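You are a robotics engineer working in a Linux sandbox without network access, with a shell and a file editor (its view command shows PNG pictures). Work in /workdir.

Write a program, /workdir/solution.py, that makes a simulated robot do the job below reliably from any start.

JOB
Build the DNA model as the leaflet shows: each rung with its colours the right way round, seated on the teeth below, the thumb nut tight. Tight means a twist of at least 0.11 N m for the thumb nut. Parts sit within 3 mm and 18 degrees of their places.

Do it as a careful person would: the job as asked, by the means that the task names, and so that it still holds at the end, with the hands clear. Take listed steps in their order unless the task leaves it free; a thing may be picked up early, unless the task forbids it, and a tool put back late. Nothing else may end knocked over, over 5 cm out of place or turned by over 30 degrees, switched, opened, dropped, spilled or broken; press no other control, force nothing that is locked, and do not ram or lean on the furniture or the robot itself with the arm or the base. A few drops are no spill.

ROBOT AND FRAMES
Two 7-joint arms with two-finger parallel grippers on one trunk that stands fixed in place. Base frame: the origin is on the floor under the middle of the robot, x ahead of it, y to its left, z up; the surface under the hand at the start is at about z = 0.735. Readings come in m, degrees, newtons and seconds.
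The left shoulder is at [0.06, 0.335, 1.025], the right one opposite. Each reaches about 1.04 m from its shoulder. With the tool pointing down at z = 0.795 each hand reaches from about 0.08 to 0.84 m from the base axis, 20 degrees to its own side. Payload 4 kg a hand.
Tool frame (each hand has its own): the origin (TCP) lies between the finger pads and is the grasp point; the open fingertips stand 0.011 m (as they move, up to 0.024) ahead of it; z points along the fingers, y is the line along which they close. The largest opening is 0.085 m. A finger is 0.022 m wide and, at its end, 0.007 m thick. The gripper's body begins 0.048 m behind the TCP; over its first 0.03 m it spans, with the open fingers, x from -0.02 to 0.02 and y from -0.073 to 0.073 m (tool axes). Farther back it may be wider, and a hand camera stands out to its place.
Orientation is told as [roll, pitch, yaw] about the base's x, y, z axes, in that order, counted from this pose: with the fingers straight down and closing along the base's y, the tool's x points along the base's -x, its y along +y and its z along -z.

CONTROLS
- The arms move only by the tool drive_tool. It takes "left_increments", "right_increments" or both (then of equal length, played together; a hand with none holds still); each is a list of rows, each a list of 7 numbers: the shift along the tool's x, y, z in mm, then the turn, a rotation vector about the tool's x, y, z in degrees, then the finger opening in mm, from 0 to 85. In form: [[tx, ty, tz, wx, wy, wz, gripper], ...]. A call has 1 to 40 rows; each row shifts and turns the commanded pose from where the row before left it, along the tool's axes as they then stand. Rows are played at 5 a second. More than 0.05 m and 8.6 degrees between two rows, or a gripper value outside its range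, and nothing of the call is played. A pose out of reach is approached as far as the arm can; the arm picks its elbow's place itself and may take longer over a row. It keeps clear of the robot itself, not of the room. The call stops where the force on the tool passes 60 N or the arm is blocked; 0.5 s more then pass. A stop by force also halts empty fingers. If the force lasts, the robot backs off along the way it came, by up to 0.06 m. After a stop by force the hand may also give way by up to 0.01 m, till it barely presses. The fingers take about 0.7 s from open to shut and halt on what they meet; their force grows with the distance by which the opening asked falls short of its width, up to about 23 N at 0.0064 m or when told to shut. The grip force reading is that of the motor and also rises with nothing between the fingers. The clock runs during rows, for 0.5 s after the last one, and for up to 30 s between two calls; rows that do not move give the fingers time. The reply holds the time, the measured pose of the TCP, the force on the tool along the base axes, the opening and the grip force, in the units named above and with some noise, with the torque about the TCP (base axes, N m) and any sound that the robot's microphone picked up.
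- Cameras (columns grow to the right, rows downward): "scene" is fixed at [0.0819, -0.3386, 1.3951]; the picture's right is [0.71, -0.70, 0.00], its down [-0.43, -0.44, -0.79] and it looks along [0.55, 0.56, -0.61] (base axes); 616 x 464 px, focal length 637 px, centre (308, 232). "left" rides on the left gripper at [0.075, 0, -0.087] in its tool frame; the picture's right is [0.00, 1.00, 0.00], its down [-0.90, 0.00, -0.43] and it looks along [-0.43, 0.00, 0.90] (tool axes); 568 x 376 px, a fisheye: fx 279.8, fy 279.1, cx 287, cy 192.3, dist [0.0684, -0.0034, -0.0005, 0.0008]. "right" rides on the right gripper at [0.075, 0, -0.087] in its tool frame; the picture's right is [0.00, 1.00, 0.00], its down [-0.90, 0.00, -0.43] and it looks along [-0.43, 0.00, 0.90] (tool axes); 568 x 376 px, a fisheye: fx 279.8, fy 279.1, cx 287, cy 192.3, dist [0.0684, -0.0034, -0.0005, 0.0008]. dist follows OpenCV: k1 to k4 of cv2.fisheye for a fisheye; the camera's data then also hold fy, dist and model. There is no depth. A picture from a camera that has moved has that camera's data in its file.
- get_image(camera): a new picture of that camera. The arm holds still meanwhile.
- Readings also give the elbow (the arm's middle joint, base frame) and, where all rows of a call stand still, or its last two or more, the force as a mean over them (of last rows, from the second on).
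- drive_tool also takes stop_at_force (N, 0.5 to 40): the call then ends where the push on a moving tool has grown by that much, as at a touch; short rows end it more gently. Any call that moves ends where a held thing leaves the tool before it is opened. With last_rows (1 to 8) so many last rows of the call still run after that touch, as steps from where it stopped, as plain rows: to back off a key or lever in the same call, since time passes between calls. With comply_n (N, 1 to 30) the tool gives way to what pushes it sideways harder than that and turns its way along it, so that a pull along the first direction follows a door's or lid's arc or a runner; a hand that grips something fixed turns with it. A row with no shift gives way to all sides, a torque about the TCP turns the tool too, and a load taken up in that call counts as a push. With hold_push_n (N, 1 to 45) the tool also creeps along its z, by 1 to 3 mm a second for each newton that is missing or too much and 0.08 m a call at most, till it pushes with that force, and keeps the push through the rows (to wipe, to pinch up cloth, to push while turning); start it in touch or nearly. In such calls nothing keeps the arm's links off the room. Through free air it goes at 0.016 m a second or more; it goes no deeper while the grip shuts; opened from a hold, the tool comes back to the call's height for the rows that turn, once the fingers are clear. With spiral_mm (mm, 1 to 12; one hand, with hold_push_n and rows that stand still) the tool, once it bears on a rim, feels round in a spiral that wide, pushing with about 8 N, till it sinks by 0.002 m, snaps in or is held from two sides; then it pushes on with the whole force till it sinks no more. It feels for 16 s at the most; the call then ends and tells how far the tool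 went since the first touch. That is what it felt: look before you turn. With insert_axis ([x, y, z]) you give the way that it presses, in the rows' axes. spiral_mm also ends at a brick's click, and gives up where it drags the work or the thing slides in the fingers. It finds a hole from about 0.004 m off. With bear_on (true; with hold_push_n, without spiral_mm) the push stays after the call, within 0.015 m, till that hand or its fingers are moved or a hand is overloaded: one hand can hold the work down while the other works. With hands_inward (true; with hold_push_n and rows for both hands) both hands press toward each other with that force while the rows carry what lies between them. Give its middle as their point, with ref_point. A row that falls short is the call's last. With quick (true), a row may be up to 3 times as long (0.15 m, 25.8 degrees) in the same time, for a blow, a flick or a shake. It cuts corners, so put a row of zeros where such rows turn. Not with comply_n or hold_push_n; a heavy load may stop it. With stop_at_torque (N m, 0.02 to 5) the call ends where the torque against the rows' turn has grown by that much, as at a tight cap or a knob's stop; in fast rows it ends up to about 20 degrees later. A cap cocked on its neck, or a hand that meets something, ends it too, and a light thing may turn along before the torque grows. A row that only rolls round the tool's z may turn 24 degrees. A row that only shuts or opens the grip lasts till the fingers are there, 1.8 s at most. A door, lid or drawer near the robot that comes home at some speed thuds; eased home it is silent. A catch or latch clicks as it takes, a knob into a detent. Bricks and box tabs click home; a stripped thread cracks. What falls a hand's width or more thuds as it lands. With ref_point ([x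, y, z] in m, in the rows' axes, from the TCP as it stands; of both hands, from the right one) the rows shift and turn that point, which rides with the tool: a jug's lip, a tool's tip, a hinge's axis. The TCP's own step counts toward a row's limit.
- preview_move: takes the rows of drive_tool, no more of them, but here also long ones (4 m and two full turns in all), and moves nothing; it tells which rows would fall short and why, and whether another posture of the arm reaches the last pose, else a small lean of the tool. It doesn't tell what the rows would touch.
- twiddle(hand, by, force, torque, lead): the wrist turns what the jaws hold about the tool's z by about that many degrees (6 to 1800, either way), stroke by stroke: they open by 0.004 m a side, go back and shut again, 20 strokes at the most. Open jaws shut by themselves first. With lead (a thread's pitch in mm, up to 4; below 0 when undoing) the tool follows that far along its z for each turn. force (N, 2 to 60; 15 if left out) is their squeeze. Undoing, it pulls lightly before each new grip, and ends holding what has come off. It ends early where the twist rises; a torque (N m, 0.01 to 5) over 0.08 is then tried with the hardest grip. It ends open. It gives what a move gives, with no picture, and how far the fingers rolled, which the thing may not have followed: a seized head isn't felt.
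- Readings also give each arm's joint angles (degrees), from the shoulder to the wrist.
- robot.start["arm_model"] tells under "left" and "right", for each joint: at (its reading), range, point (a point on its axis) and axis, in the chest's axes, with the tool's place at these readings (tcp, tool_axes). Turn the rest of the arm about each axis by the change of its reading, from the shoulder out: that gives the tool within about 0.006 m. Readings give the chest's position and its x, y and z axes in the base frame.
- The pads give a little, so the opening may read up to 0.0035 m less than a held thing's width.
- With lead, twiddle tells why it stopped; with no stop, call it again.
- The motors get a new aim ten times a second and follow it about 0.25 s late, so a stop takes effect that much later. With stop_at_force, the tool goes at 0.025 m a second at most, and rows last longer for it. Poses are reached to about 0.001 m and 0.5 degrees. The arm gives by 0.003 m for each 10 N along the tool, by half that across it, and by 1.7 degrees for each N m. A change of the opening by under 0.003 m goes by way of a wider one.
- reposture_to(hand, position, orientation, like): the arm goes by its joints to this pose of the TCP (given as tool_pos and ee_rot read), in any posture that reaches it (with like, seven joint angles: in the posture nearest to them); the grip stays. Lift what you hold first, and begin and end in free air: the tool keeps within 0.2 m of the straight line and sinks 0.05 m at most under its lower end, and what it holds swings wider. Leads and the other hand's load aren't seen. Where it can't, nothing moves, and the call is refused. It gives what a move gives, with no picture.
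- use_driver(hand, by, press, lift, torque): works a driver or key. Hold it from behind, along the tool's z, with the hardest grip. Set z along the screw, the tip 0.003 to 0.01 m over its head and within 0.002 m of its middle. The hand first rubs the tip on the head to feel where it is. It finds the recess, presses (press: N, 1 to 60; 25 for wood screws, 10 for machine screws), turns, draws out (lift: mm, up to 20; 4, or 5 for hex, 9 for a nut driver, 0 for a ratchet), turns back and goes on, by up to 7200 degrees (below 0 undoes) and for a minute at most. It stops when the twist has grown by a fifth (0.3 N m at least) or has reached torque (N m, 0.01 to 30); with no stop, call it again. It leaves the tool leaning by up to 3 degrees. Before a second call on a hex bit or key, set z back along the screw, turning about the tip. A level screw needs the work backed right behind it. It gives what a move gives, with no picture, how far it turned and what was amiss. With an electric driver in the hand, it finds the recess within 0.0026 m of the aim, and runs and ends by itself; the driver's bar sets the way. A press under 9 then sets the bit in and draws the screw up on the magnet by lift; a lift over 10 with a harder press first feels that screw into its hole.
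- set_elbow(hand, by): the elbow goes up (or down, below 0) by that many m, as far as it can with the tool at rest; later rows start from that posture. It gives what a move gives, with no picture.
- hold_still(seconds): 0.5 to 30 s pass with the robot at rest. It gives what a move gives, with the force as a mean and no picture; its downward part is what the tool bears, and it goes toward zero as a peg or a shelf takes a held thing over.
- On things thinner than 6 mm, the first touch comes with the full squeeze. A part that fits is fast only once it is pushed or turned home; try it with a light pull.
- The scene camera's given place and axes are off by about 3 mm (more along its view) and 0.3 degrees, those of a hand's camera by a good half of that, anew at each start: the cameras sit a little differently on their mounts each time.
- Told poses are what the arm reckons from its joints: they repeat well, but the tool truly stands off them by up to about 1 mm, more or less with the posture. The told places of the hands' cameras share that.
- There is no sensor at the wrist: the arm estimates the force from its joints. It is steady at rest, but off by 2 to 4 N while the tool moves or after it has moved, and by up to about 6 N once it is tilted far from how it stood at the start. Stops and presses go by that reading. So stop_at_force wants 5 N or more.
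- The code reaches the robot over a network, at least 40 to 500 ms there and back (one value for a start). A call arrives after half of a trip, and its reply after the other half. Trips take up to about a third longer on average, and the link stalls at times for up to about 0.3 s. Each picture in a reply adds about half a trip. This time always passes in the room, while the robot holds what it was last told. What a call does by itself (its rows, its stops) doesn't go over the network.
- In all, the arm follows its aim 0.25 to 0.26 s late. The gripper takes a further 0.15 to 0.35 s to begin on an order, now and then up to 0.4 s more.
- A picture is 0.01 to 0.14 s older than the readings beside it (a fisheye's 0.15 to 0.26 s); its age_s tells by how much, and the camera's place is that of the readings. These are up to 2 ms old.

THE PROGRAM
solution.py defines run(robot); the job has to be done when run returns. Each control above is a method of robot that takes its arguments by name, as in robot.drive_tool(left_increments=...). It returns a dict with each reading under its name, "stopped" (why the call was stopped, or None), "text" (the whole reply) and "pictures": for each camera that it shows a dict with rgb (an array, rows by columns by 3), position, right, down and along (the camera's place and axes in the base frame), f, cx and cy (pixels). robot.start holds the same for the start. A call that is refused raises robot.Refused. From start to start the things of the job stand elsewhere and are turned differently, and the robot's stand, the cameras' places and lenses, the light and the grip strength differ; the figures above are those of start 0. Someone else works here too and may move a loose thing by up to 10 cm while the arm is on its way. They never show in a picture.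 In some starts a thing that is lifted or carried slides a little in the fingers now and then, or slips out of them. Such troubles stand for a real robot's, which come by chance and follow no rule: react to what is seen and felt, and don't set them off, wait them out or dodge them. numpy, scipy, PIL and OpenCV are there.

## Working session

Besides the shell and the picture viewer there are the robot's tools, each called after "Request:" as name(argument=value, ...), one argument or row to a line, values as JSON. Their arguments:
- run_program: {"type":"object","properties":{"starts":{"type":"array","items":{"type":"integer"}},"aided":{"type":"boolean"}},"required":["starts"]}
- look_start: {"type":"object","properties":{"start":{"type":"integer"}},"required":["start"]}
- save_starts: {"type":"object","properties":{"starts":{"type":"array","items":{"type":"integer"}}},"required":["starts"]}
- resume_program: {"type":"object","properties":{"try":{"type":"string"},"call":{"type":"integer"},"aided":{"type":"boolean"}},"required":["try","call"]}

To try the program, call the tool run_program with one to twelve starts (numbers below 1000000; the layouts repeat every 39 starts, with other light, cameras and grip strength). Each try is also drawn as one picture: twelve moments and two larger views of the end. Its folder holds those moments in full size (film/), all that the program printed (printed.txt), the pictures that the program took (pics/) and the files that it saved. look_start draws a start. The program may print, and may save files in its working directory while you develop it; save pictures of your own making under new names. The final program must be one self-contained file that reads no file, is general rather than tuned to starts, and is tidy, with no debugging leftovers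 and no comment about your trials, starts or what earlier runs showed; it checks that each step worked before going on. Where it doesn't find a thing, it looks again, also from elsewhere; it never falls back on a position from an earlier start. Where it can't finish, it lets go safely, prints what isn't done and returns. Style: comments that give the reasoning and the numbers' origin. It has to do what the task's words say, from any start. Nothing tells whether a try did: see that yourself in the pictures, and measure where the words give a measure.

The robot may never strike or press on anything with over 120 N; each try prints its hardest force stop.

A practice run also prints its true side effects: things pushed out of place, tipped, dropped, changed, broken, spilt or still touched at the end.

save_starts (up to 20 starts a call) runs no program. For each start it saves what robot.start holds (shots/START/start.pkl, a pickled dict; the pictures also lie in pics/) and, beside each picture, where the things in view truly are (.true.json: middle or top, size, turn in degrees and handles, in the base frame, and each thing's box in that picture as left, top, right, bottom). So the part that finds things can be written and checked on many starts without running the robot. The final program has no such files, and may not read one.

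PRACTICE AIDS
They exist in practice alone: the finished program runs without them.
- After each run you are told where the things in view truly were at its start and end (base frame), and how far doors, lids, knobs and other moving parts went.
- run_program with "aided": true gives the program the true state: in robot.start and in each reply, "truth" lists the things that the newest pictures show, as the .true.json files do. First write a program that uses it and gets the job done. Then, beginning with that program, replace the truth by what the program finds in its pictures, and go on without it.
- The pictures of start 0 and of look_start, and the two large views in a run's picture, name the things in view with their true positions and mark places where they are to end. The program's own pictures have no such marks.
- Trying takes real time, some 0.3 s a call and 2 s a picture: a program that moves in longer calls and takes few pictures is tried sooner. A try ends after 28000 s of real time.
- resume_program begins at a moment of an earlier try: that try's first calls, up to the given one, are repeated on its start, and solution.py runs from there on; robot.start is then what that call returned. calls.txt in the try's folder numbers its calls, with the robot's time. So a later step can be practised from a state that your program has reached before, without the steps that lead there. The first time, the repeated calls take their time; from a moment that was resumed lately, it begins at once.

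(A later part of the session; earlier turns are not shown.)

```bash
cd /workdir && cat src/d_scene.py
```

```text
# ---------------------------------------------------------------- finding things

CELL = 0.002


class Thing(namedtuple("Thing", "name pose roll", defaults=(0,))):
    """The nut, or a rung named for the colour at its +x end. It is rolled about its pose's x axis."""

    @property
    def parts(self):
        return placed(NUT_PARTS if self.name == "nut" else rung_parts(self.name), Pose(R=turn(X, self.roll)))

    @property
    def points(self):
        return self.pose.apply((NUT_POINTS if self.name == "nut" else RUNG_POINTS) @ turn(X, self.roll).T)

    @property
    def upright(self):
        return abs(self.roll) <= 10 and self.pose.tilt < 7


class Plan:
    """The table from straight above, merged from several views."""

    def __init__(self, views, x=(0.16, 0.96), y=(-0.56, 0.80)):
        self.views = views
        self.xy = np.stack(np.meshgrid(np.arange(*x, CELL), np.arange(*y, CELL), indexing="ij"), -1)

    def maps(self, z, *colours):
        """How well each cell at that height fits each colour; near, steep views count most."""
        points = np.dstack([self.xy, np.full(self.xy.shape[:2], z)])
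        sums, total = 0.0, 1e-6
        for view in self.views:
            rgb, seen = view.sample(points)
            weight = seen * ((view.eye[2] - z) / np.linalg.norm(points - view.eye, axis=-1)) ** 8
            sums = sums + weight * np.array([likeness(rgb, colour) for colour in colours])
            total = total + weight
        return np.float32(sums / total)

    def cell(self, point):
        return tuple(np.clip(np.round((point[:2] - self.xy[0, 0]) / CELL).astype(int), 0,
                             np.array(self.xy.shape[:2]) - 1))

    def best(self, score):
        at = np.unravel_index(np.argmax(score), score.shape)
        return at, self.xy[at]

    def near(self, point, radius):
        return np.linalg.norm(self.xy - point[:2], axis=-1) < radius


def round_kernel(radius):
    n = 2 * int(round(radius / CELL)) + 1
    return cv2.getStructuringElement(cv2.MORPH_ELLIPSE, (n, n))


def disc_mean(image, radius, inner=0.0):
    r = np.arange(-int(radius / CELL), int(radius / CELL) + 1) * CELL
    distance = np.hypot(*np.meshgrid(r, r))
    kernel = np.float32((distance <= radius) & (distance >= inner))
    return cv2.filter2D(image, -1, kernel / kernel.sum())


def offset(image, by):
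    """The map's values that far from each cell."""
    return cv2.warpAffine(image, np.float32([[1, 0, -by[1] / CELL], [0, 1, -by[0] / CELL]]), image.shape[::-1])


def nearest_views(views, point, count):
    def rank(view):
        seen = view.sample(point + disc(0.035, 0, sides=12)[None])[1].mean()
        return np.linalg.norm(view.eye - point) / (seen + 0.01)
    return sorted(views, key=rank)[:count]


def rung_guesses(plan, z):
    """Yields colour and pose wherever two partner colours flank a white hub."""
    red, green, yellow, blue, white = plan.maps(z, "red", "green", "yellow", "blue", "white")
    hub = np.minimum(disc_mean(white, 0.008) / 0.4, 1)
    for colour, pair in (("red", (red, green)), ("yellow", (yellow, blue))):
        # Taking off the colour's share round about keeps wide things, like cloth, out.
        bars = [np.maximum(disc_mean(m, 0.004) - disc_mean(m, 0.018, 0.013), 0) for m in pair]
        best, heading = np.zeros_like(hub), np.zeros_like(hub)
        for angle in range(0, 360, 6):
            way = turn(UP, angle)[:, 0]
            ends = [sum(offset(m, side * s * way) for s in (0.018, 0.03, 0.044)) / 3
                    for m, side in zip(bars, (1, -1))]
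            score = np.sqrt(ends[0] * ends[1]) * (0.3 + 0.7 * hub)
            heading[score > best] = angle
            best = np.maximum(best, score)
        while best.max() > 0.2:
            at, xy = plan.best(best)
            yield colour, level([*xy, z], heading[at])
            best[plan.near(xy, 0.015)] = 0


def coincide(a, b, eye):
    """Whether two rungs would lie on each other in a picture from the eye."""
    axis = np.linspace(-BALL_AT, BALL_AT, 15)[:, None] * X
    gaps = np.linalg.norm(unit(a.apply(axis) - eye)[:, None] - unit(b.apply(axis) - eye), axis=-1)
    return np.mean(gaps.min(1) * np.linalg.norm(a.p - eye) < 0.008) > 0.3


def find_rungs(plan, heights):
    """All loose rungs near these heights. Where two guesses share their pixels, the better fit stands."""
    fits = []
    for z in heights:
        for colour, pose in rung_guesses(plan, z):
            views, parts = nearest_views(plan.views, pose.p, 3), rung_parts(colour)
            pose, found = fit(views, parts, pose, (0.01, 0.01, 0.015, 0, 12, 5), reaches=(10, 7, 7, 5, 4, 3, 2, 2))
            if pose.p[2] < TABLE + HUB_UNDER:
                pose, found = fit(views, parts, pose.at_height(TABLE + HUB_UNDER), (0.01, 0.01, 0.001, 0, 3, 5))
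            if found > 0.45 and pose.p[2] < TABLE + 0.07:
                # Most rungs lie low, so height counts against a guess.
                fits.append((found - 3 * max(pose.p[2] - 0.762, 0), Thing(colour, pose), views))
    rungs = []
    for _, rung, views in sorted(fits, key=lambda entry: -entry[0]):
        if not any(other.name == rung.name and coincide(rung.pose, other.pose, view.eye)
                   for other in rungs for view in views):
            rungs.append(rung)
    return rungs


class HubModel:
    """A rung's hub in half-millimetre voxels, to tell how the rung is rolled about its bar.

    The bar and the balls look alike at any roll. The hub does not: it has
    tapered teeth on top, a notch below, and a dark bore.
    """

    STEP, HALF = 0.0005, 34

    def __init__(self):
        self.ticks = np.arange(-self.HALF, self.HALF + 1) * self.STEP
        x, y, z = np.meshgrid(self.ticks, self.ticks, self.ticks, indexing="ij")
        r = np.hypot(x, y)
        along, across, _ = np.moveaxis(np.stack([x, y, z], -1) @ turn(UP, 90 + TWIST), -1, 0)
        notch = (z < 0.0038 - HUB_UNDER) & (np.abs(x) < 0.0039 - 0.5 * (z + HUB_UNDER))
        body = (r < HUB_R) & (z > -HUB_UNDER) & (z < HUB_OVER) & ~notch
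        teeth = ((np.abs(along) < 0.0118) & (z >= HUB_OVER) & (z < 0.0095)
                 & (np.abs(across) < 0.0035 - 0.5 * (z - HUB_OVER)))
        bar = (np.abs(y) < 0.0055) & (np.abs(z) < 0.0042) & (r >= HUB_R)
        self.kind = ((body | teeth) & (r > 0.0043)) + 2 * (bar & (x > 0)) + 3 * (bar & (x < 0))
        solid = np.float32(self.kind > 0)
        self.normal = -unit(np.stack(np.gradient(gaussian_filter(solid, 1.0)), -1))
        self.shut_in = gaussian_filter(solid, 6.0) * (1 + 2 * (r < 0.005))

    def misfit(self, view, pose):
        """What is left of the picture round the hub once the best lighting of the model is taken off."""
        grid = np.stack(np.meshgrid(self.ticks[2:-2:2], self.ticks[2:-2:2]), -1)
        ray = unit(pose.p - view.eye)
        side = unit(np.cross(ray, pose.R[:, 0]))
        plane = grid @ np.array([np.cross(side, ray), side])
        rgb, seen = view.sample(pose.p + plane)
        cells = np.round((plane[:, :, None] + self.ticks[:, None] * ray) @ pose.R / self.STEP).astype(int)
        cells = np.moveaxis(np.clip(cells + self.HALF, 0, 2 * self.HALF), -1, 0)
        first = np.argmax(self.kind[tuple(cells)] > 0, axis=-1)
        hit = tuple(np.take_along_axis(c, first[..., None], -1)[..., 0] for c in cells)
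        kind, normal = self.kind[hit], self.normal[hit] @ pose.R.T
        light = np.dstack([np.ones(kind.shape), normal, np.abs(normal[..., 2]), self.shut_in[hit]])
        ground = np.dstack([np.ones(kind.shape), 100 * grid, (100 * grid) ** 2])
        terms = np.dstack([(kind == 0)[..., None] * ground, (kind == 1)[..., None] * light,
                           (kind == 2)[..., None] * light[..., :1], (kind == 3)[..., None] * light[..., :1]])
        use = seen & (np.linalg.norm(grid, axis=-1) < 0.0155)
        if use.sum() < 200:
            return 0.0
        terms, rgb = gaussian_filter(terms, (0.7, 0.7, 0))[use], rgb[use]
        rest = rgb - terms @ np.linalg.lstsq(terms, rgb, rcond=None)[0]
        # Hue varies less than light does, so it counts threefold.
        light_off = rest.mean(-1, keepdims=True)
        return float(np.log(np.mean(np.linalg.norm(np.c_[light_off, 3 * (rest - light_off)], axis=-1))))

    def roll(self, views, rung):
        """The angle about its bar by which the rung is off the given pose."""
        parts = [part if part.radius else part._replace(colour=None) for part in rung_parts(rung.name)]
        poses = [fit([view], parts, rung.pose, (0.001, 0.001, 0.001, 0, 1, 1), reaches=(3, 2))[0] for view in views]
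        return min(range(-180, 180, 10), key=lambda angle: sum(
            self.misfit(view, pose @ Pose(R=turn(X, angle))) for view, pose in zip(views, poses)))


def fit_nut(views, middle):
    """The nut lying flat or, only where that fits clearly better, standing on its rim."""
    fits = []
    for heading, roll in [(0, 0)] + [(heading, 90) for heading in range(0, 180, 30)]:
        nut = Thing("nut", level(middle, heading), roll)
        pose, found = fit(views, nut.parts, nut.pose, (0.005, 0.005, 0.006, *((0, 0, 15) if roll else (10, 10, 0))))
        fits.append((nut._replace(pose=pose), found - 0.1 * bool(roll)))
    return max(fits, key=lambda pair: pair[1])


def find_nut(plan):
    """The nut is the one black spot of its size."""
    guesses = []
    for z in (0.746, 0.754, 0.762):
        black, board = plan.maps(z, "black", "board")
        black = np.maximum(black - board, 0)
        score = disc_mean(black, 0.012) - disc_mean(black, 0.032, 0.023)
        for _ in range(3):
            at, xy = plan.best(score)
            guesses.append((score[at], level([*xy, z])))
            score[plan.near(xy, 0.02)] = 0
    for score, pose in sorted(guesses, key=lambda guess: -guess[0]):
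        if score > 0.35:
            nut, found = fit_nut(nearest_views(plan.views, pose.p, 3), pose.p)
            if found > 0.5 and TABLE < nut.pose.p[2] < TABLE + 0.06:
                return [nut]
    return []


def find_stand(plan, built):
    """The stand is a black disc; the white label on it tells how it is turned."""
    black, white = plan.maps(TABLE + BASE_H, "black", "white")
    score = disc_mean(black, 0.06, 0.048) - disc_mean(black, 0.085, 0.075)
    label = box(np.linspace(-0.026, 0.026, 14), np.linspace(-0.046, -0.026, 6), [0])
    parts = model_parts(built)
    for _ in range(3):
        _, xy = plan.best(score)
        score[plan.near(xy, 0.05)] = 0
        views = nearest_views(plan.views, np.array([*xy, TABLE]), 4)
        poses = [level([*xy, TABLE], angle) for angle in range(0, 360, 4)]
        poses.sort(key=lambda pose: -sum(white[plan.cell(p)] for p in pose.apply(label)))
        best, most = None, 0.5
        # A tall helix can hide the label, so less likely headings are tried as well.
        while poses and most < 0.7:
            pose, found = fit(views, parts, poses[0], (0.005, 0.005, 0.001, 0.3, 0.3, 5))
            poses = [other for other in poses if abs(wrap(other.heading - poses[0].heading)) > 14]
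            if found > most:
                best, most = pose, found
        if best is not None:
            return level([*best.p[:2], TABLE], best.heading)
    return None


def regions(mask, smallest):
    """Yields each connected region of at least that area."""
    count, labels, stats, _ = cv2.connectedComponentsWithStats(np.uint8(mask))
    for i in range(1, count):
        if stats[i, cv2.CC_STAT_AREA] * CELL ** 2 > smallest:
            yield labels == i


def opened(mask, radius):
    return cv2.morphologyEx(np.uint8(mask), cv2.MORPH_OPEN, round_kernel(radius)) > 0


def find_boards(plan):
    """The poses of the grey boards, turned so that their pegs stand at PEGS."""
    board, = plan.maps(TABLE + BOARD_H, "board")
    for region in regions(opened(board > 0.4, 0.004), 0.02):
        middle, _, angle = cv2.minAreaRect(np.float32(1000 * plan.xy[region]))
        poses = [level([middle[0] / 1000, middle[1] / 1000, TABLE], angle + quarter) for quarter in (0, 90)]
        yield min(poses, key=lambda pose: sum(board[plan.cell(p)] for p in pose.apply(PEGS)))


class Scene:
    """What a survey shows: the parts, the points to keep clear of, and the free table."""

    def __init__(self, views, built, heights):
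        self.plan = plan = Plan(views)
        self.built = built
        self.stand = find_stand(plan, built)
        if self.stand is None:
            return
        for view in views:
            view.hide(placed(model_parts(built), self.stand))
        self.boards = boards = list(find_boards(plan))
        self.things = [self.resting(thing) for thing in find_rungs(plan, heights) + find_nut(plan)
                       if np.linalg.norm((thing.pose.p - self.stand.p)[:2]) > 0.018]
        wood, white, anything = plan.maps(TABLE, "wood", "white", "any")
        # Cells that the model hides in every view count as bare, but only next to it.
        bare = (wood > 0.35) | ((anything < 0.5) & plan.near(self.stand.p, 0.15))
        known = plan.near(self.stand.p, BASE_R + 0.02)
        for pose in boards:
            known |= np.abs((plan.xy - pose.p[:2]) @ pose.R[:2, :2]).max(-1) < BOARD_HALF + 0.012
        for thing in self.things:
            known |= plan.near(thing.pose.p, 0.075)
        free = ~opened(~bare, 0.003) & ~plan.near(self.stand.p, BASE_R + 0.01)
        self.room = cv2.distanceTransform(np.uint8(np.pad(free, 1)), cv2.DIST_L2, 5)[1:-1, 1:-1] * CELL
        self.fixed = np.vstack([pose.apply(BOARD_POINTS) for pose in boards] + [
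            self.clutter(opened(~bare & ~known & (anything > 0.5), 0.008)),
            self.leaflet(opened((white > 0.6) & ~bare, 0.004))])

    def resting(self, thing):
        """The thing, raised where its measured height would sink it into the table or a board."""
        points = thing.points
        floor = np.full(len(points), TABLE)
        for pose in self.boards:
            floor[np.abs(pose.inverse().apply(points)[:, :2]).max(1) < BOARD_HALF - 0.005] += BOARD_H
        return thing._replace(pose=thing.pose.shifted(max(0, (floor - points[:, 2]).max() - 0.0005) * UP))

    def clutter(self, mask):
        """Unknown things are taken to be as high as the folded clothes, 45 mm."""
        xy = self.plan.xy[::3, ::3][mask[::3, ::3]]
        return np.vstack([np.c_[xy, np.full(len(xy), TABLE + h)] for h in (0.015, 0.03, 0.045)])

    def leaflet(self, white):
        """The leaflet rises from the near edge of its white sheet, 0.265 high and leaning back by 29 degrees."""
        points = [np.zeros((0, 3))]
        for region in regions(white & self.plan.near(np.array([0.95, 0.15]), 0.42), 0.01):
            columns = np.flatnonzero(region.any(0))[::3]
            foot = np.c_[self.plan.xy[region.argmax(0)[columns], columns], np.full(len(columns), TABLE)]
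            points += [foot + h * np.array([0.55, 0, 1]) for h in np.arange(0, 0.266, 0.006)]
        return np.vstack(points)

    def obstacles(self, but=None, stand=True):
        """Points on everything but the thing that is to be touched."""
        clouds = [self.fixed] + [thing.points for thing in self.things if thing is not but]
        return np.vstack(clouds + [self.stand.apply(model_points(self.built))] * stand)
```

```bash
cd /workdir && cat src/e_hand.py src/f_plan.py
```

```text
# ---------------------------------------------------------------- the arms

DOWN = np.diag([-1.0, 1.0, -1.0])
# With the TCP this high, the fingers and their load pass 40 mm over the rod.
SAFE_Z = 1.015


class Setback(Exception):
    """A step did not go as meant; the caller makes the hands safe and looks again."""


def pointing_down(p, camera_side=180.0, lean=0.0):
    """A tool pose with its camera on that bearing, and the wrist leaning that way too."""
    return Pose(p, turn(UP, camera_side) @ turn(Y, lean) @ turn(X, 180))


def between(start, end, shift, swing):
    """Poses from just after start up to end, at most that far apart."""
    spin = Rotation.from_matrix(start.R.T @ end.R).as_rotvec()
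    count = max(np.linalg.norm(end.p - start.p) / shift, np.degrees(np.linalg.norm(spin)) / swing)
    shares = np.linspace(0, 1, int(count) + 2)[1:]
    return [Pose(start.p + s * (end.p - start.p), start.R @ Rotation.from_rotvec(s * spin).as_matrix()) for s in shares]


def along(path, shift, swing):
    return [pose for start, end in zip(path, path[1:]) for pose in between(start, end, shift, swing)]


def rows_for(path, opening):
    steps = [start.inverse() @ end for start, end in zip(path, path[1:])]
    return [[*map(float, 1000 * step.p), *map(float, Rotation.from_matrix(step.R).as_rotvec(degrees=True)),
             float(1000 * opening)] for step in steps]


class Hand:
    """One arm with its gripper and camera."""

    def __init__(self, robot, name):
        self.robot, self.name, self.side = robot, name, 1 if name == "left" else -1
        self.reply = robot.start
        self.opening = 0.085
        self.drift, self.mount_error, self.wood = np.zeros(3), np.zeros(3), np.ones(3)
        model = robot.start["arm_model"][name]
        shoulder, elbow, wrist = np.array(model["point"])[[1, 3, 5]]
        self.shoulder = shoulder + robot.start["chest position"]
        self.links = np.linalg.norm([elbow - shoulder, wrist - elbow, model["tcp"] - wrist], axis=1)
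        # Every trip goes by way of home, from where a straight move reaches all that the arm can.
        self.home = np.array([0.38, 0.12 + 0.27 * self.side, 1.03])
        self.parked = False
        self.way_out = []

    def read(self, what):
        return np.array(self.reply[f"{self.name}_{what}"])

    @property
    def pose(self):
        """The tool's pose in the frame of the last picture, which the readings miss by up to 1 mm."""
        R = Rotation.from_euler("xyz", self.read("ee_rot"), degrees=True).as_matrix() @ DOWN
        return Pose(self.read("tool_pos") - self.drift, R)

    @property
    def width(self):
        return float(self.read("gripper_width"))

    @property
    def holding(self):
        """The thinnest grip, on a bar, reads over 5 mm."""
        return self.opening == 0 and self.width > 0.003

    def posture(self, tool, swivel=30):
        """For a tool pose: how far the arm is from its limits (0 at one of them), and joint 7's angle.

        The elbow is taken to stand up and that far outward; the arm likes to hold it at 30 degrees.
        """
        upper, fore, hand = self.links
        wrist = tool.p - hand * tool.R[:, 2]
        span = np.linalg.norm(wrist - self.shoulder)
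        ahead = (wrist - self.shoulder) / span
        up = unit(UP - ahead * ahead[2])
        up = np.cos(np.radians(swivel)) * up - np.sin(np.radians(swivel)) * self.side * np.cross(ahead, up)
        c = np.clip((upper ** 2 + span ** 2 - fore ** 2) / (2 * upper * span), -1, 0.9999)
        upper_arm = c * ahead + np.sqrt(1 - c * c) * up
        forearm = wrist - self.shoulder - upper * upper_arm
        hinge = np.cross(forearm, tool.R[:, 2])
        joint5 = angle_between(np.cross(upper_arm, forearm), hinge)
        joint6 = angle_between(forearm, tool.R[:, 2])
        joint7 = wrap(180 + self.side * np.degrees(np.arctan2(hinge @ tool.R[:, 0], hinge @ tool.R[:, 1])))
        # One unit of ease is 0.1 m of reach or 25 degrees of a joint. Joint 6 near 0 locks the wrist.
        # The last two terms keep the wrist off the other, parked hand and off the trunk.
        ease = min((upper + fore - 0.006 - span) / 0.1, (span - 0.27) / 0.1, (115 - joint6) / 25, (joint6 - 15) / 25,
                   (170 - joint5) / 25, (self.side * (wrist[1] - 0.05) + 0.3) / 0.1, (wrist[0] - 0.14) / 0.1)
        return ease, joint7

    def ease(self, tools):
        """The least ease over these poses. Where it is small, the arm helps itself by swinging its elbow."""
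        ease = min(self.posture(tool)[0] for tool in tools)
        if -0.7 < ease < 0.3:
            ease = max(ease, *(min(0.3, *(self.posture(tool, swivel)[0] - 0.1 for tool in tools)) for swivel in (0, 60)))
        return ease

    def at_home(self, joint7):
        """The upright pose at home at which joint 7 has that angle."""
        straight = self.posture(pointing_down(self.home))[1]
        return pointing_down(self.home, 180 + self.side * (straight - joint7))

    def can(self, path):
        """Whether the arm itself says that it can follow these poses."""
        rows = rows_for([self.pose] + along([self.pose] + path, 0.5, 100), self.opening)
        return "fall short" not in self.robot.preview_move(**{self.name + "_increments": rows})["text"]

    def drive(self, rows, **options):
        """Plays rows; tells whether all of them were played."""
        self.parked = False
        for first in range(0, len(rows), 40):
            self.reply = self.robot.drive_tool(**{self.name + "_increments": rows[first:first + 40]}, **options)
            NOW[0] = self.reply["time"]  #dbg
            if self.reply["stopped"]:
                log("stopped", self.name, self.reply["stopped"], eul(self.pose), self.read("force"))  #dbg
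                return False
        return True

    def move(self, *path, pace=0.04, rest=0, **options):
        """Goes through the poses at pace metres a row, and stands still for rest more rows."""
        poses = [self.pose] + along([self.pose, *path], pace, 8)
        return self.drive(rows_for(poses + poses[-1:] * rest, self.opening), **options)

    def go(self, *path, **options):
        """A move that has to arrive."""
        if not self.move(*path, **options):
            raise Setback(f"the {self.name} arm was stopped: {self.reply['stopped']}")
        if np.linalg.norm(self.pose.p - path[-1].p) > 0.008:
            log("short", eul(self.pose), eul(path[-1]), self.read("force"), self.read("joint angles"))  #dbg
            raise Setback(f"the {self.name} arm fell short")

    def set_fingers(self, opening):
        self.opening = opening
        self.move(self.pose)

    def roll(self, by):
        """Rolls round the tool's own axis, which may go at up to 24 degrees a row."""
        count = int(abs(by) / 20) + 1
        self.drive([[0, 0, 0, 0, 0, float(by / count), 1000 * self.opening]] * count)

    def leave(self):
        """Goes back up to the safe height by the way it came down."""
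        path = [pose for pose in self.way_out if pose.p[2] > self.pose.p[2] - 0.003]
        if path and self.pose.p[2] < SAFE_Z - 0.005 and not self.move(*path):
            raise Setback(f"the {self.name} arm was stopped on its way up: {self.reply['stopped']}")
        self.way_out = []

    def travel(self, *path, then=(), rest=0):
        """Goes to a path, winding joint 7 at home so that the arm can go on through the poses in then."""
        self.leave()
        aim = self.posture(path[0])[1]
        swivel_log(self)  #dbg
        for joint7 in (aim, aim - 360 * np.sign(aim)):
            # Joint 7 ends at 175 degrees, and the arm's own choice of elbow shifts it by up to 20.
            angles = np.clip([self.read("joint angles")[6], joint7], -155, 155)
            via = [self.at_home(angle) for angle in np.linspace(*angles, 4)]
            if abs(joint7) < 230 and self.can([*via, *path, *then]):
                self.way_out = list(path[::-1])
                return self.go(*via, *path, rest=rest)
        raise Setback(f"the {self.name} arm cannot reach {np.round(path[-1].p, 2)}")

    def park(self):
        """Waits on its own side, at least 0.2 m from wherever the other wrist may go."""
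        if not self.parked:
            self.travel(pointing_down([0.3, 0.05 + 0.5 * self.side, 1.03]))
            self.parked = True

    def picture(self):
        reply = self.robot.get_image(camera=self.name); TRUTH[0] = reply.get("truth"); return reply["pictures"][self.name]  #dbg
        return self.robot.get_image(camera=self.name)["pictures"][self.name]

    def look(self):
        view = View(self.picture(), self.width, self.mount_error, self.wood)
        self.drift = self.read("tool_pos") - view.tool.p
        keep(view, self)  #dbg
        return view

    def look_from(self, pose):
        """A picture is up to 0.26 s old, so the arm first stands still for two rows."""
        self.go(pose, rest=2)
        return self.look()

    def look_twice(self, pose, apart=0.07):
        """A stereo pair, from either side of the pose."""
        return [self.look_from(pose @ Pose([0, side * apart / 2, 0])) for side in (1, -1)]

    def calibrate(self):
        """Over the bare front of the table: the wood's colour, and the camera's place on the hand."""
        self.go(self.pose.at_height(max(self.pose.p[2], SAFE_Z)))
        self.travel(pointing_down([0.25, 0.05 + 0.3 * self.side, SAFE_Z]), rest=2)
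        picture = self.picture()
        self.wood = np.median(picture["rgb"][100:220, 150:420].reshape(-1, 3), axis=0)
        self.mount_error = mount_error(picture, 0.085, self.wood)
        log("cal", self.name, self.wood, self.mount_error * 1000)  #dbg
        self.park()


# ---------------------------------------------------------------- choosing a grip

# A grip is the tool's pose in a thing's frame. A way leads to it: from the safe
# height, through a pose to look from and one just above the grip, to the grip.
Way = namedtuple("Way", "merit hand thing grip path")
NUT_STEP = len(SEQUENCE)
# Leaning by 32 degrees, the hand's body just misses the rod at the lowest seat; 36 leaves 7 mm.
LEAN = 36
# The most that the tool can be rolled with its fingertips near the table.
MOST_ROLL = 57


def grip_at(place, side, lean, depth):
    """Closes across the x axis at that place, leaning to that side, the pads' lowest corner that deep."""
    R = pointing_down((0, 0, 0), 0, lean).R
    corner = np.array([0.011 - 0.005 * lean / LEAN, 0, -depth]) if lean >= 0 else np.array([-0.009, 0, -depth])
    return level(place * X, side) @ Pose(corner - R @ [0.011 if lean >= 0 else -0.011, 0, 0.024], R)


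# On a hub the pads stop 2.5 mm above its base. They are turned by 8 degrees so
# that they miss the teeth's corners, which would else twist the rung that far.
RUNG_GRIPS = [grip_at(0, side - 8, LEAN, 0.007) for side in (0, 180)]
NUT_GRIPS = [grip_at(0, side, 0, 0.0037) for side in range(0, 360, 30)]


def opening_for(thing):
    """9 mm to spare on either side."""
    return 0.047 if thing.name == "nut" else 0.04


def moving_grips(thing):
    """Yields grips that are good enough to move a thing on the table, each with its drawback."""
    if thing.name == "nut":
        for side, lean in product(range(0, 360, 180 if thing.roll else 45), (0, 18, 36)):
            yield grip_at(0, side, lean, 0.0037), lean / 1000
        return
    # From the bar beyond the hub, the camera still sees how the hub is rolled. A ball is the last resort.
    places = {-0.0235: 0.0, 0.0235: 0.06, -BALL_AT: 0.12, BALL_AT: 0.12}
    if abs(thing.roll) < 45:
        places[0.0] = 0.02
    for (place, drawback), side, lean in product(places.items(), (0, 180), (0, 18, 36, -15)):
        yield level((0, 0, 0), side) @ grip_at(place, 0, lean, 0.006), drawback + abs(lean) / 600


def name_for(step):
    if step == NUT_STEP:
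        return "nut"
    return SEQUENCE[step] if SEQUENCE[step] in ("red", "yellow") else PARTNER[SEQUENCE[step]]


def goal_for(stand, step):
    """Where the part of that step belongs."""
    if step == NUT_STEP:
        return level(stand.apply((SEAT_H + step * PITCH + 0.004 + NUT_H / 2) * UP))
    return stand @ seat(step) @ level((0, 0, 0), 0 if SEQUENCE[step] == name_for(step) else 180)


def seat_ease(hand, tool):
    """The ease of coming over the rod, looking from both sides and going down to this tool pose."""
    over = tool.at_height(SAFE_Z - 0.02)
    return hand.ease([tool.at_height(SAFE_Z), over @ Pose(0.04 * Y), over @ Pose(-0.04 * Y), tool])


def fitters(hands, stand, step):
    """Each hand and grip for fitting the part of that step, with the ease it would have on the stand."""
    goal = goal_for(stand, step)
    if step == NUT_STEP:
        return [(hand.ease([(goal @ NUT_GRIPS[0]).shifted(0.03 * UP)]), hand, grip) for hand in hands for grip in NUT_GRIPS]
    return [(seat_ease(hand, goal @ grip), hand, grip) for hand in hands for grip in RUNG_GRIPS]


def way_to(hand, thing, grip, obstacles, enough=0.8):
    """The best way to a grip. Its merit is the least of the arm's ease and the spare gap round the hand in 12 mm."""
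    tool, opening = thing.pose @ grip, opening_for(thing)
    above = tool.shifted(0.025 * UP)
    hover = above.shifted(-0.04 * tool.R[:, 2])
    near = [tool, above, hover @ Pose(0.035 * Y), hover, hover @ Pose(-0.035 * Y)]
    merit = min(enough, hand.ease(near)) if lowest_point(tool, opening) > TABLE + 0.0005 else -1
    if merit > 0:
        merit = min(merit, (clearance(near, opening, obstacles) - 0.001) / 0.012)
    best = Way(-np.inf, hand, thing, grip, None)
    # Far out, the arm can only come up by drawing in towards its shoulder.
    for back in (0, 0.08, 0.16) if merit > 0 else ():
        entry = hover.at_height(SAFE_Z).shifted(back * unit((hand.shoulder - hover.p) * (1, 1, 0)))
        rising = between(hover, entry, 0.03, 8)
        # What the hand carries reaches 55 mm from the thing's middle.
        load = min(np.linalg.norm(obstacles - (pose @ grip.inverse()).p, axis=1).min() for pose in rising[1:])
        slope = min(hand.ease([entry]) + 0.1, clearance(rising, opening, obstacles) / 0.015 - 0.3,
                    (load - 0.055) / 0.015 if back else 1)
        if min(merit, slope) > best.merit:
            best = Way(min(merit, slope), hand, thing, grip, [entry, hover, above, tool])
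        if slope >= merit:
            break
    return best


def alike(a, b):
    """Whether the hand can step from one pose to the other without a new trip and a new look."""
    return np.linalg.norm(a.p - b.p) < 0.035 and np.abs(a.R - b.R).max() < 0.35


def righted(goal, thing):
    """The frame of a held thing when it is rolled upright over the goal, as far as the table allows."""
    return goal @ Pose(R=turn(X, -np.clip(thing.roll, -MOST_ROLL, MOST_ROLL)))


def way_to_free_table(scene, hand, thing, grip, takers):
    """The way to set a held thing down on bare table, where a hand can take it with the grip for fitting."""
    height = TABLE + (NUT_H / 2 if thing.name == "nut" else HUB_UNDER)
    takers = takers[::4] if thing.name == "nut" else takers
    places = []
    for xy in product(np.arange(0.28, 0.62, 0.04), np.arange(-0.2, 0.52, 0.05)):
        if scene.room[scene.plan.cell(np.array(xy))] > 0.075:
            for heading in range(0, 360, 30):
                goal = level([*xy, height], heading)
                ease = min(hand.ease([righted(goal, thing) @ grip]), max(other.ease([goal @ hold]) for other, hold in takers))
                places.append((min(ease, 1) + scene.room[scene.plan.cell(goal.p)], goal))
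    obstacles = scene.obstacles(but=thing)
    best = Way(0, hand, thing, grip, None)
    for _, goal in sorted(places, key=lambda place: -place[0])[:40]:
        held = thing._replace(pose=righted(goal, thing))
        lowest = min(held.points[:, 2].min(), lowest_point(held.pose @ grip, opening_for(thing)) - 0.001)
        way = way_to(hand, held._replace(pose=held.pose.shifted((TABLE - lowest) * UP)), grip, obstacles)
        merit = min(way.merit, max(way_to(other, thing._replace(pose=goal), hold, obstacles).merit for other, hold in takers))
        if merit > best.merit:
            best = way._replace(merit=merit)
        if merit > 0.7:
            break
    return best


def stand_ease(hands, stand, built):
    """The ease of the hardest step that is still to do."""
    return min(max(ease for ease, _, _ in fitters(hands, stand, step)) for step in range(built, NUT_STEP + 1))


def better_place(scene, hands):
    """A free place for the stand within 42 mm, so that it stays well inside the 5 cm allowed."""
    obstacles = scene.obstacles(stand=False)[:, :2]
    places = [scene.stand.shifted(turn(UP, angle) @ (far * X)) for far in (0.025, 0.042) for angle in range(0, 360, 20)]
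    free = [place for place in places if np.linalg.norm(obstacles - place.p[:2], axis=1).min() > BASE_R + 0.006]
    return max([scene.stand] + free, key=lambda place: stand_ease(hands, place, scene.built))


def way_at_rod(hand, thing, grip):
    """The way to a grip on the stand, where nothing else is near."""
    tool = thing.pose @ grip
    above = tool.shifted(0.025 * UP)
    hover = above.shifted(-0.04 * tool.R[:, 2])
    return Way(0, hand, thing, grip, [hover.at_height(max(SAFE_Z, hover.p[2])), hover, above, tool])


def turning_grip(hand, stand):
    """The grip on the nut, in its place on the rod, that leaves joint 7 free to turn both ways."""
    goal = goal_for(stand, NUT_STEP)
    return min(NUT_GRIPS, key=lambda grip: abs(hand.posture(goal @ grip)[1] + 40 * hand.side))


def way_to_base(scene, hand):
    """The path to the base's rim, from the hand's own side and between the ends of the lowest rungs."""
    obstacles = scene.obstacles()
    off_base = np.linalg.norm((obstacles - scene.stand.p)[:, :2], axis=1) > BASE_R + 0.001
    obstacles = obstacles[off_base | (obstacles[:, 2] > scene.stand.p[2] + BASE_H + 0.001)]
    options = []
    for side, lean in product(range(40, 171, 10), (36, 45, 54)):
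        frame = level(scene.stand.p + BASE_H * UP, side * hand.side)
        # The pads' corner lands 56 mm from the rod: 5 mm inside the bevel of the rim.
        tool = frame @ grip_at(0.045 + 0.005 * lean / LEAN, 0, lean, 0)
        out = tool.shifted(frame.R @ (0.05, 0, 0.04))
        entry = out.at_height(SAFE_Z).shifted(0.04 * unit((hand.shoulder - out.p) * (1, 1, 0)))
        path = [entry, out, tool.shifted(0.007 * UP), tool]
        merit = min(hand.ease(path), clearance(along(path, 0.03, 8), 0.0, obstacles) / 0.012)
        options.append((merit - abs(side - 110) / 400, path))
    merit, path = max(options, key=lambda option: option[0])
    log("base merit", merit)  #dbg
    if merit < -0.15:
        raise Setback("the other hand cannot get at the stand's base")
    return path
```

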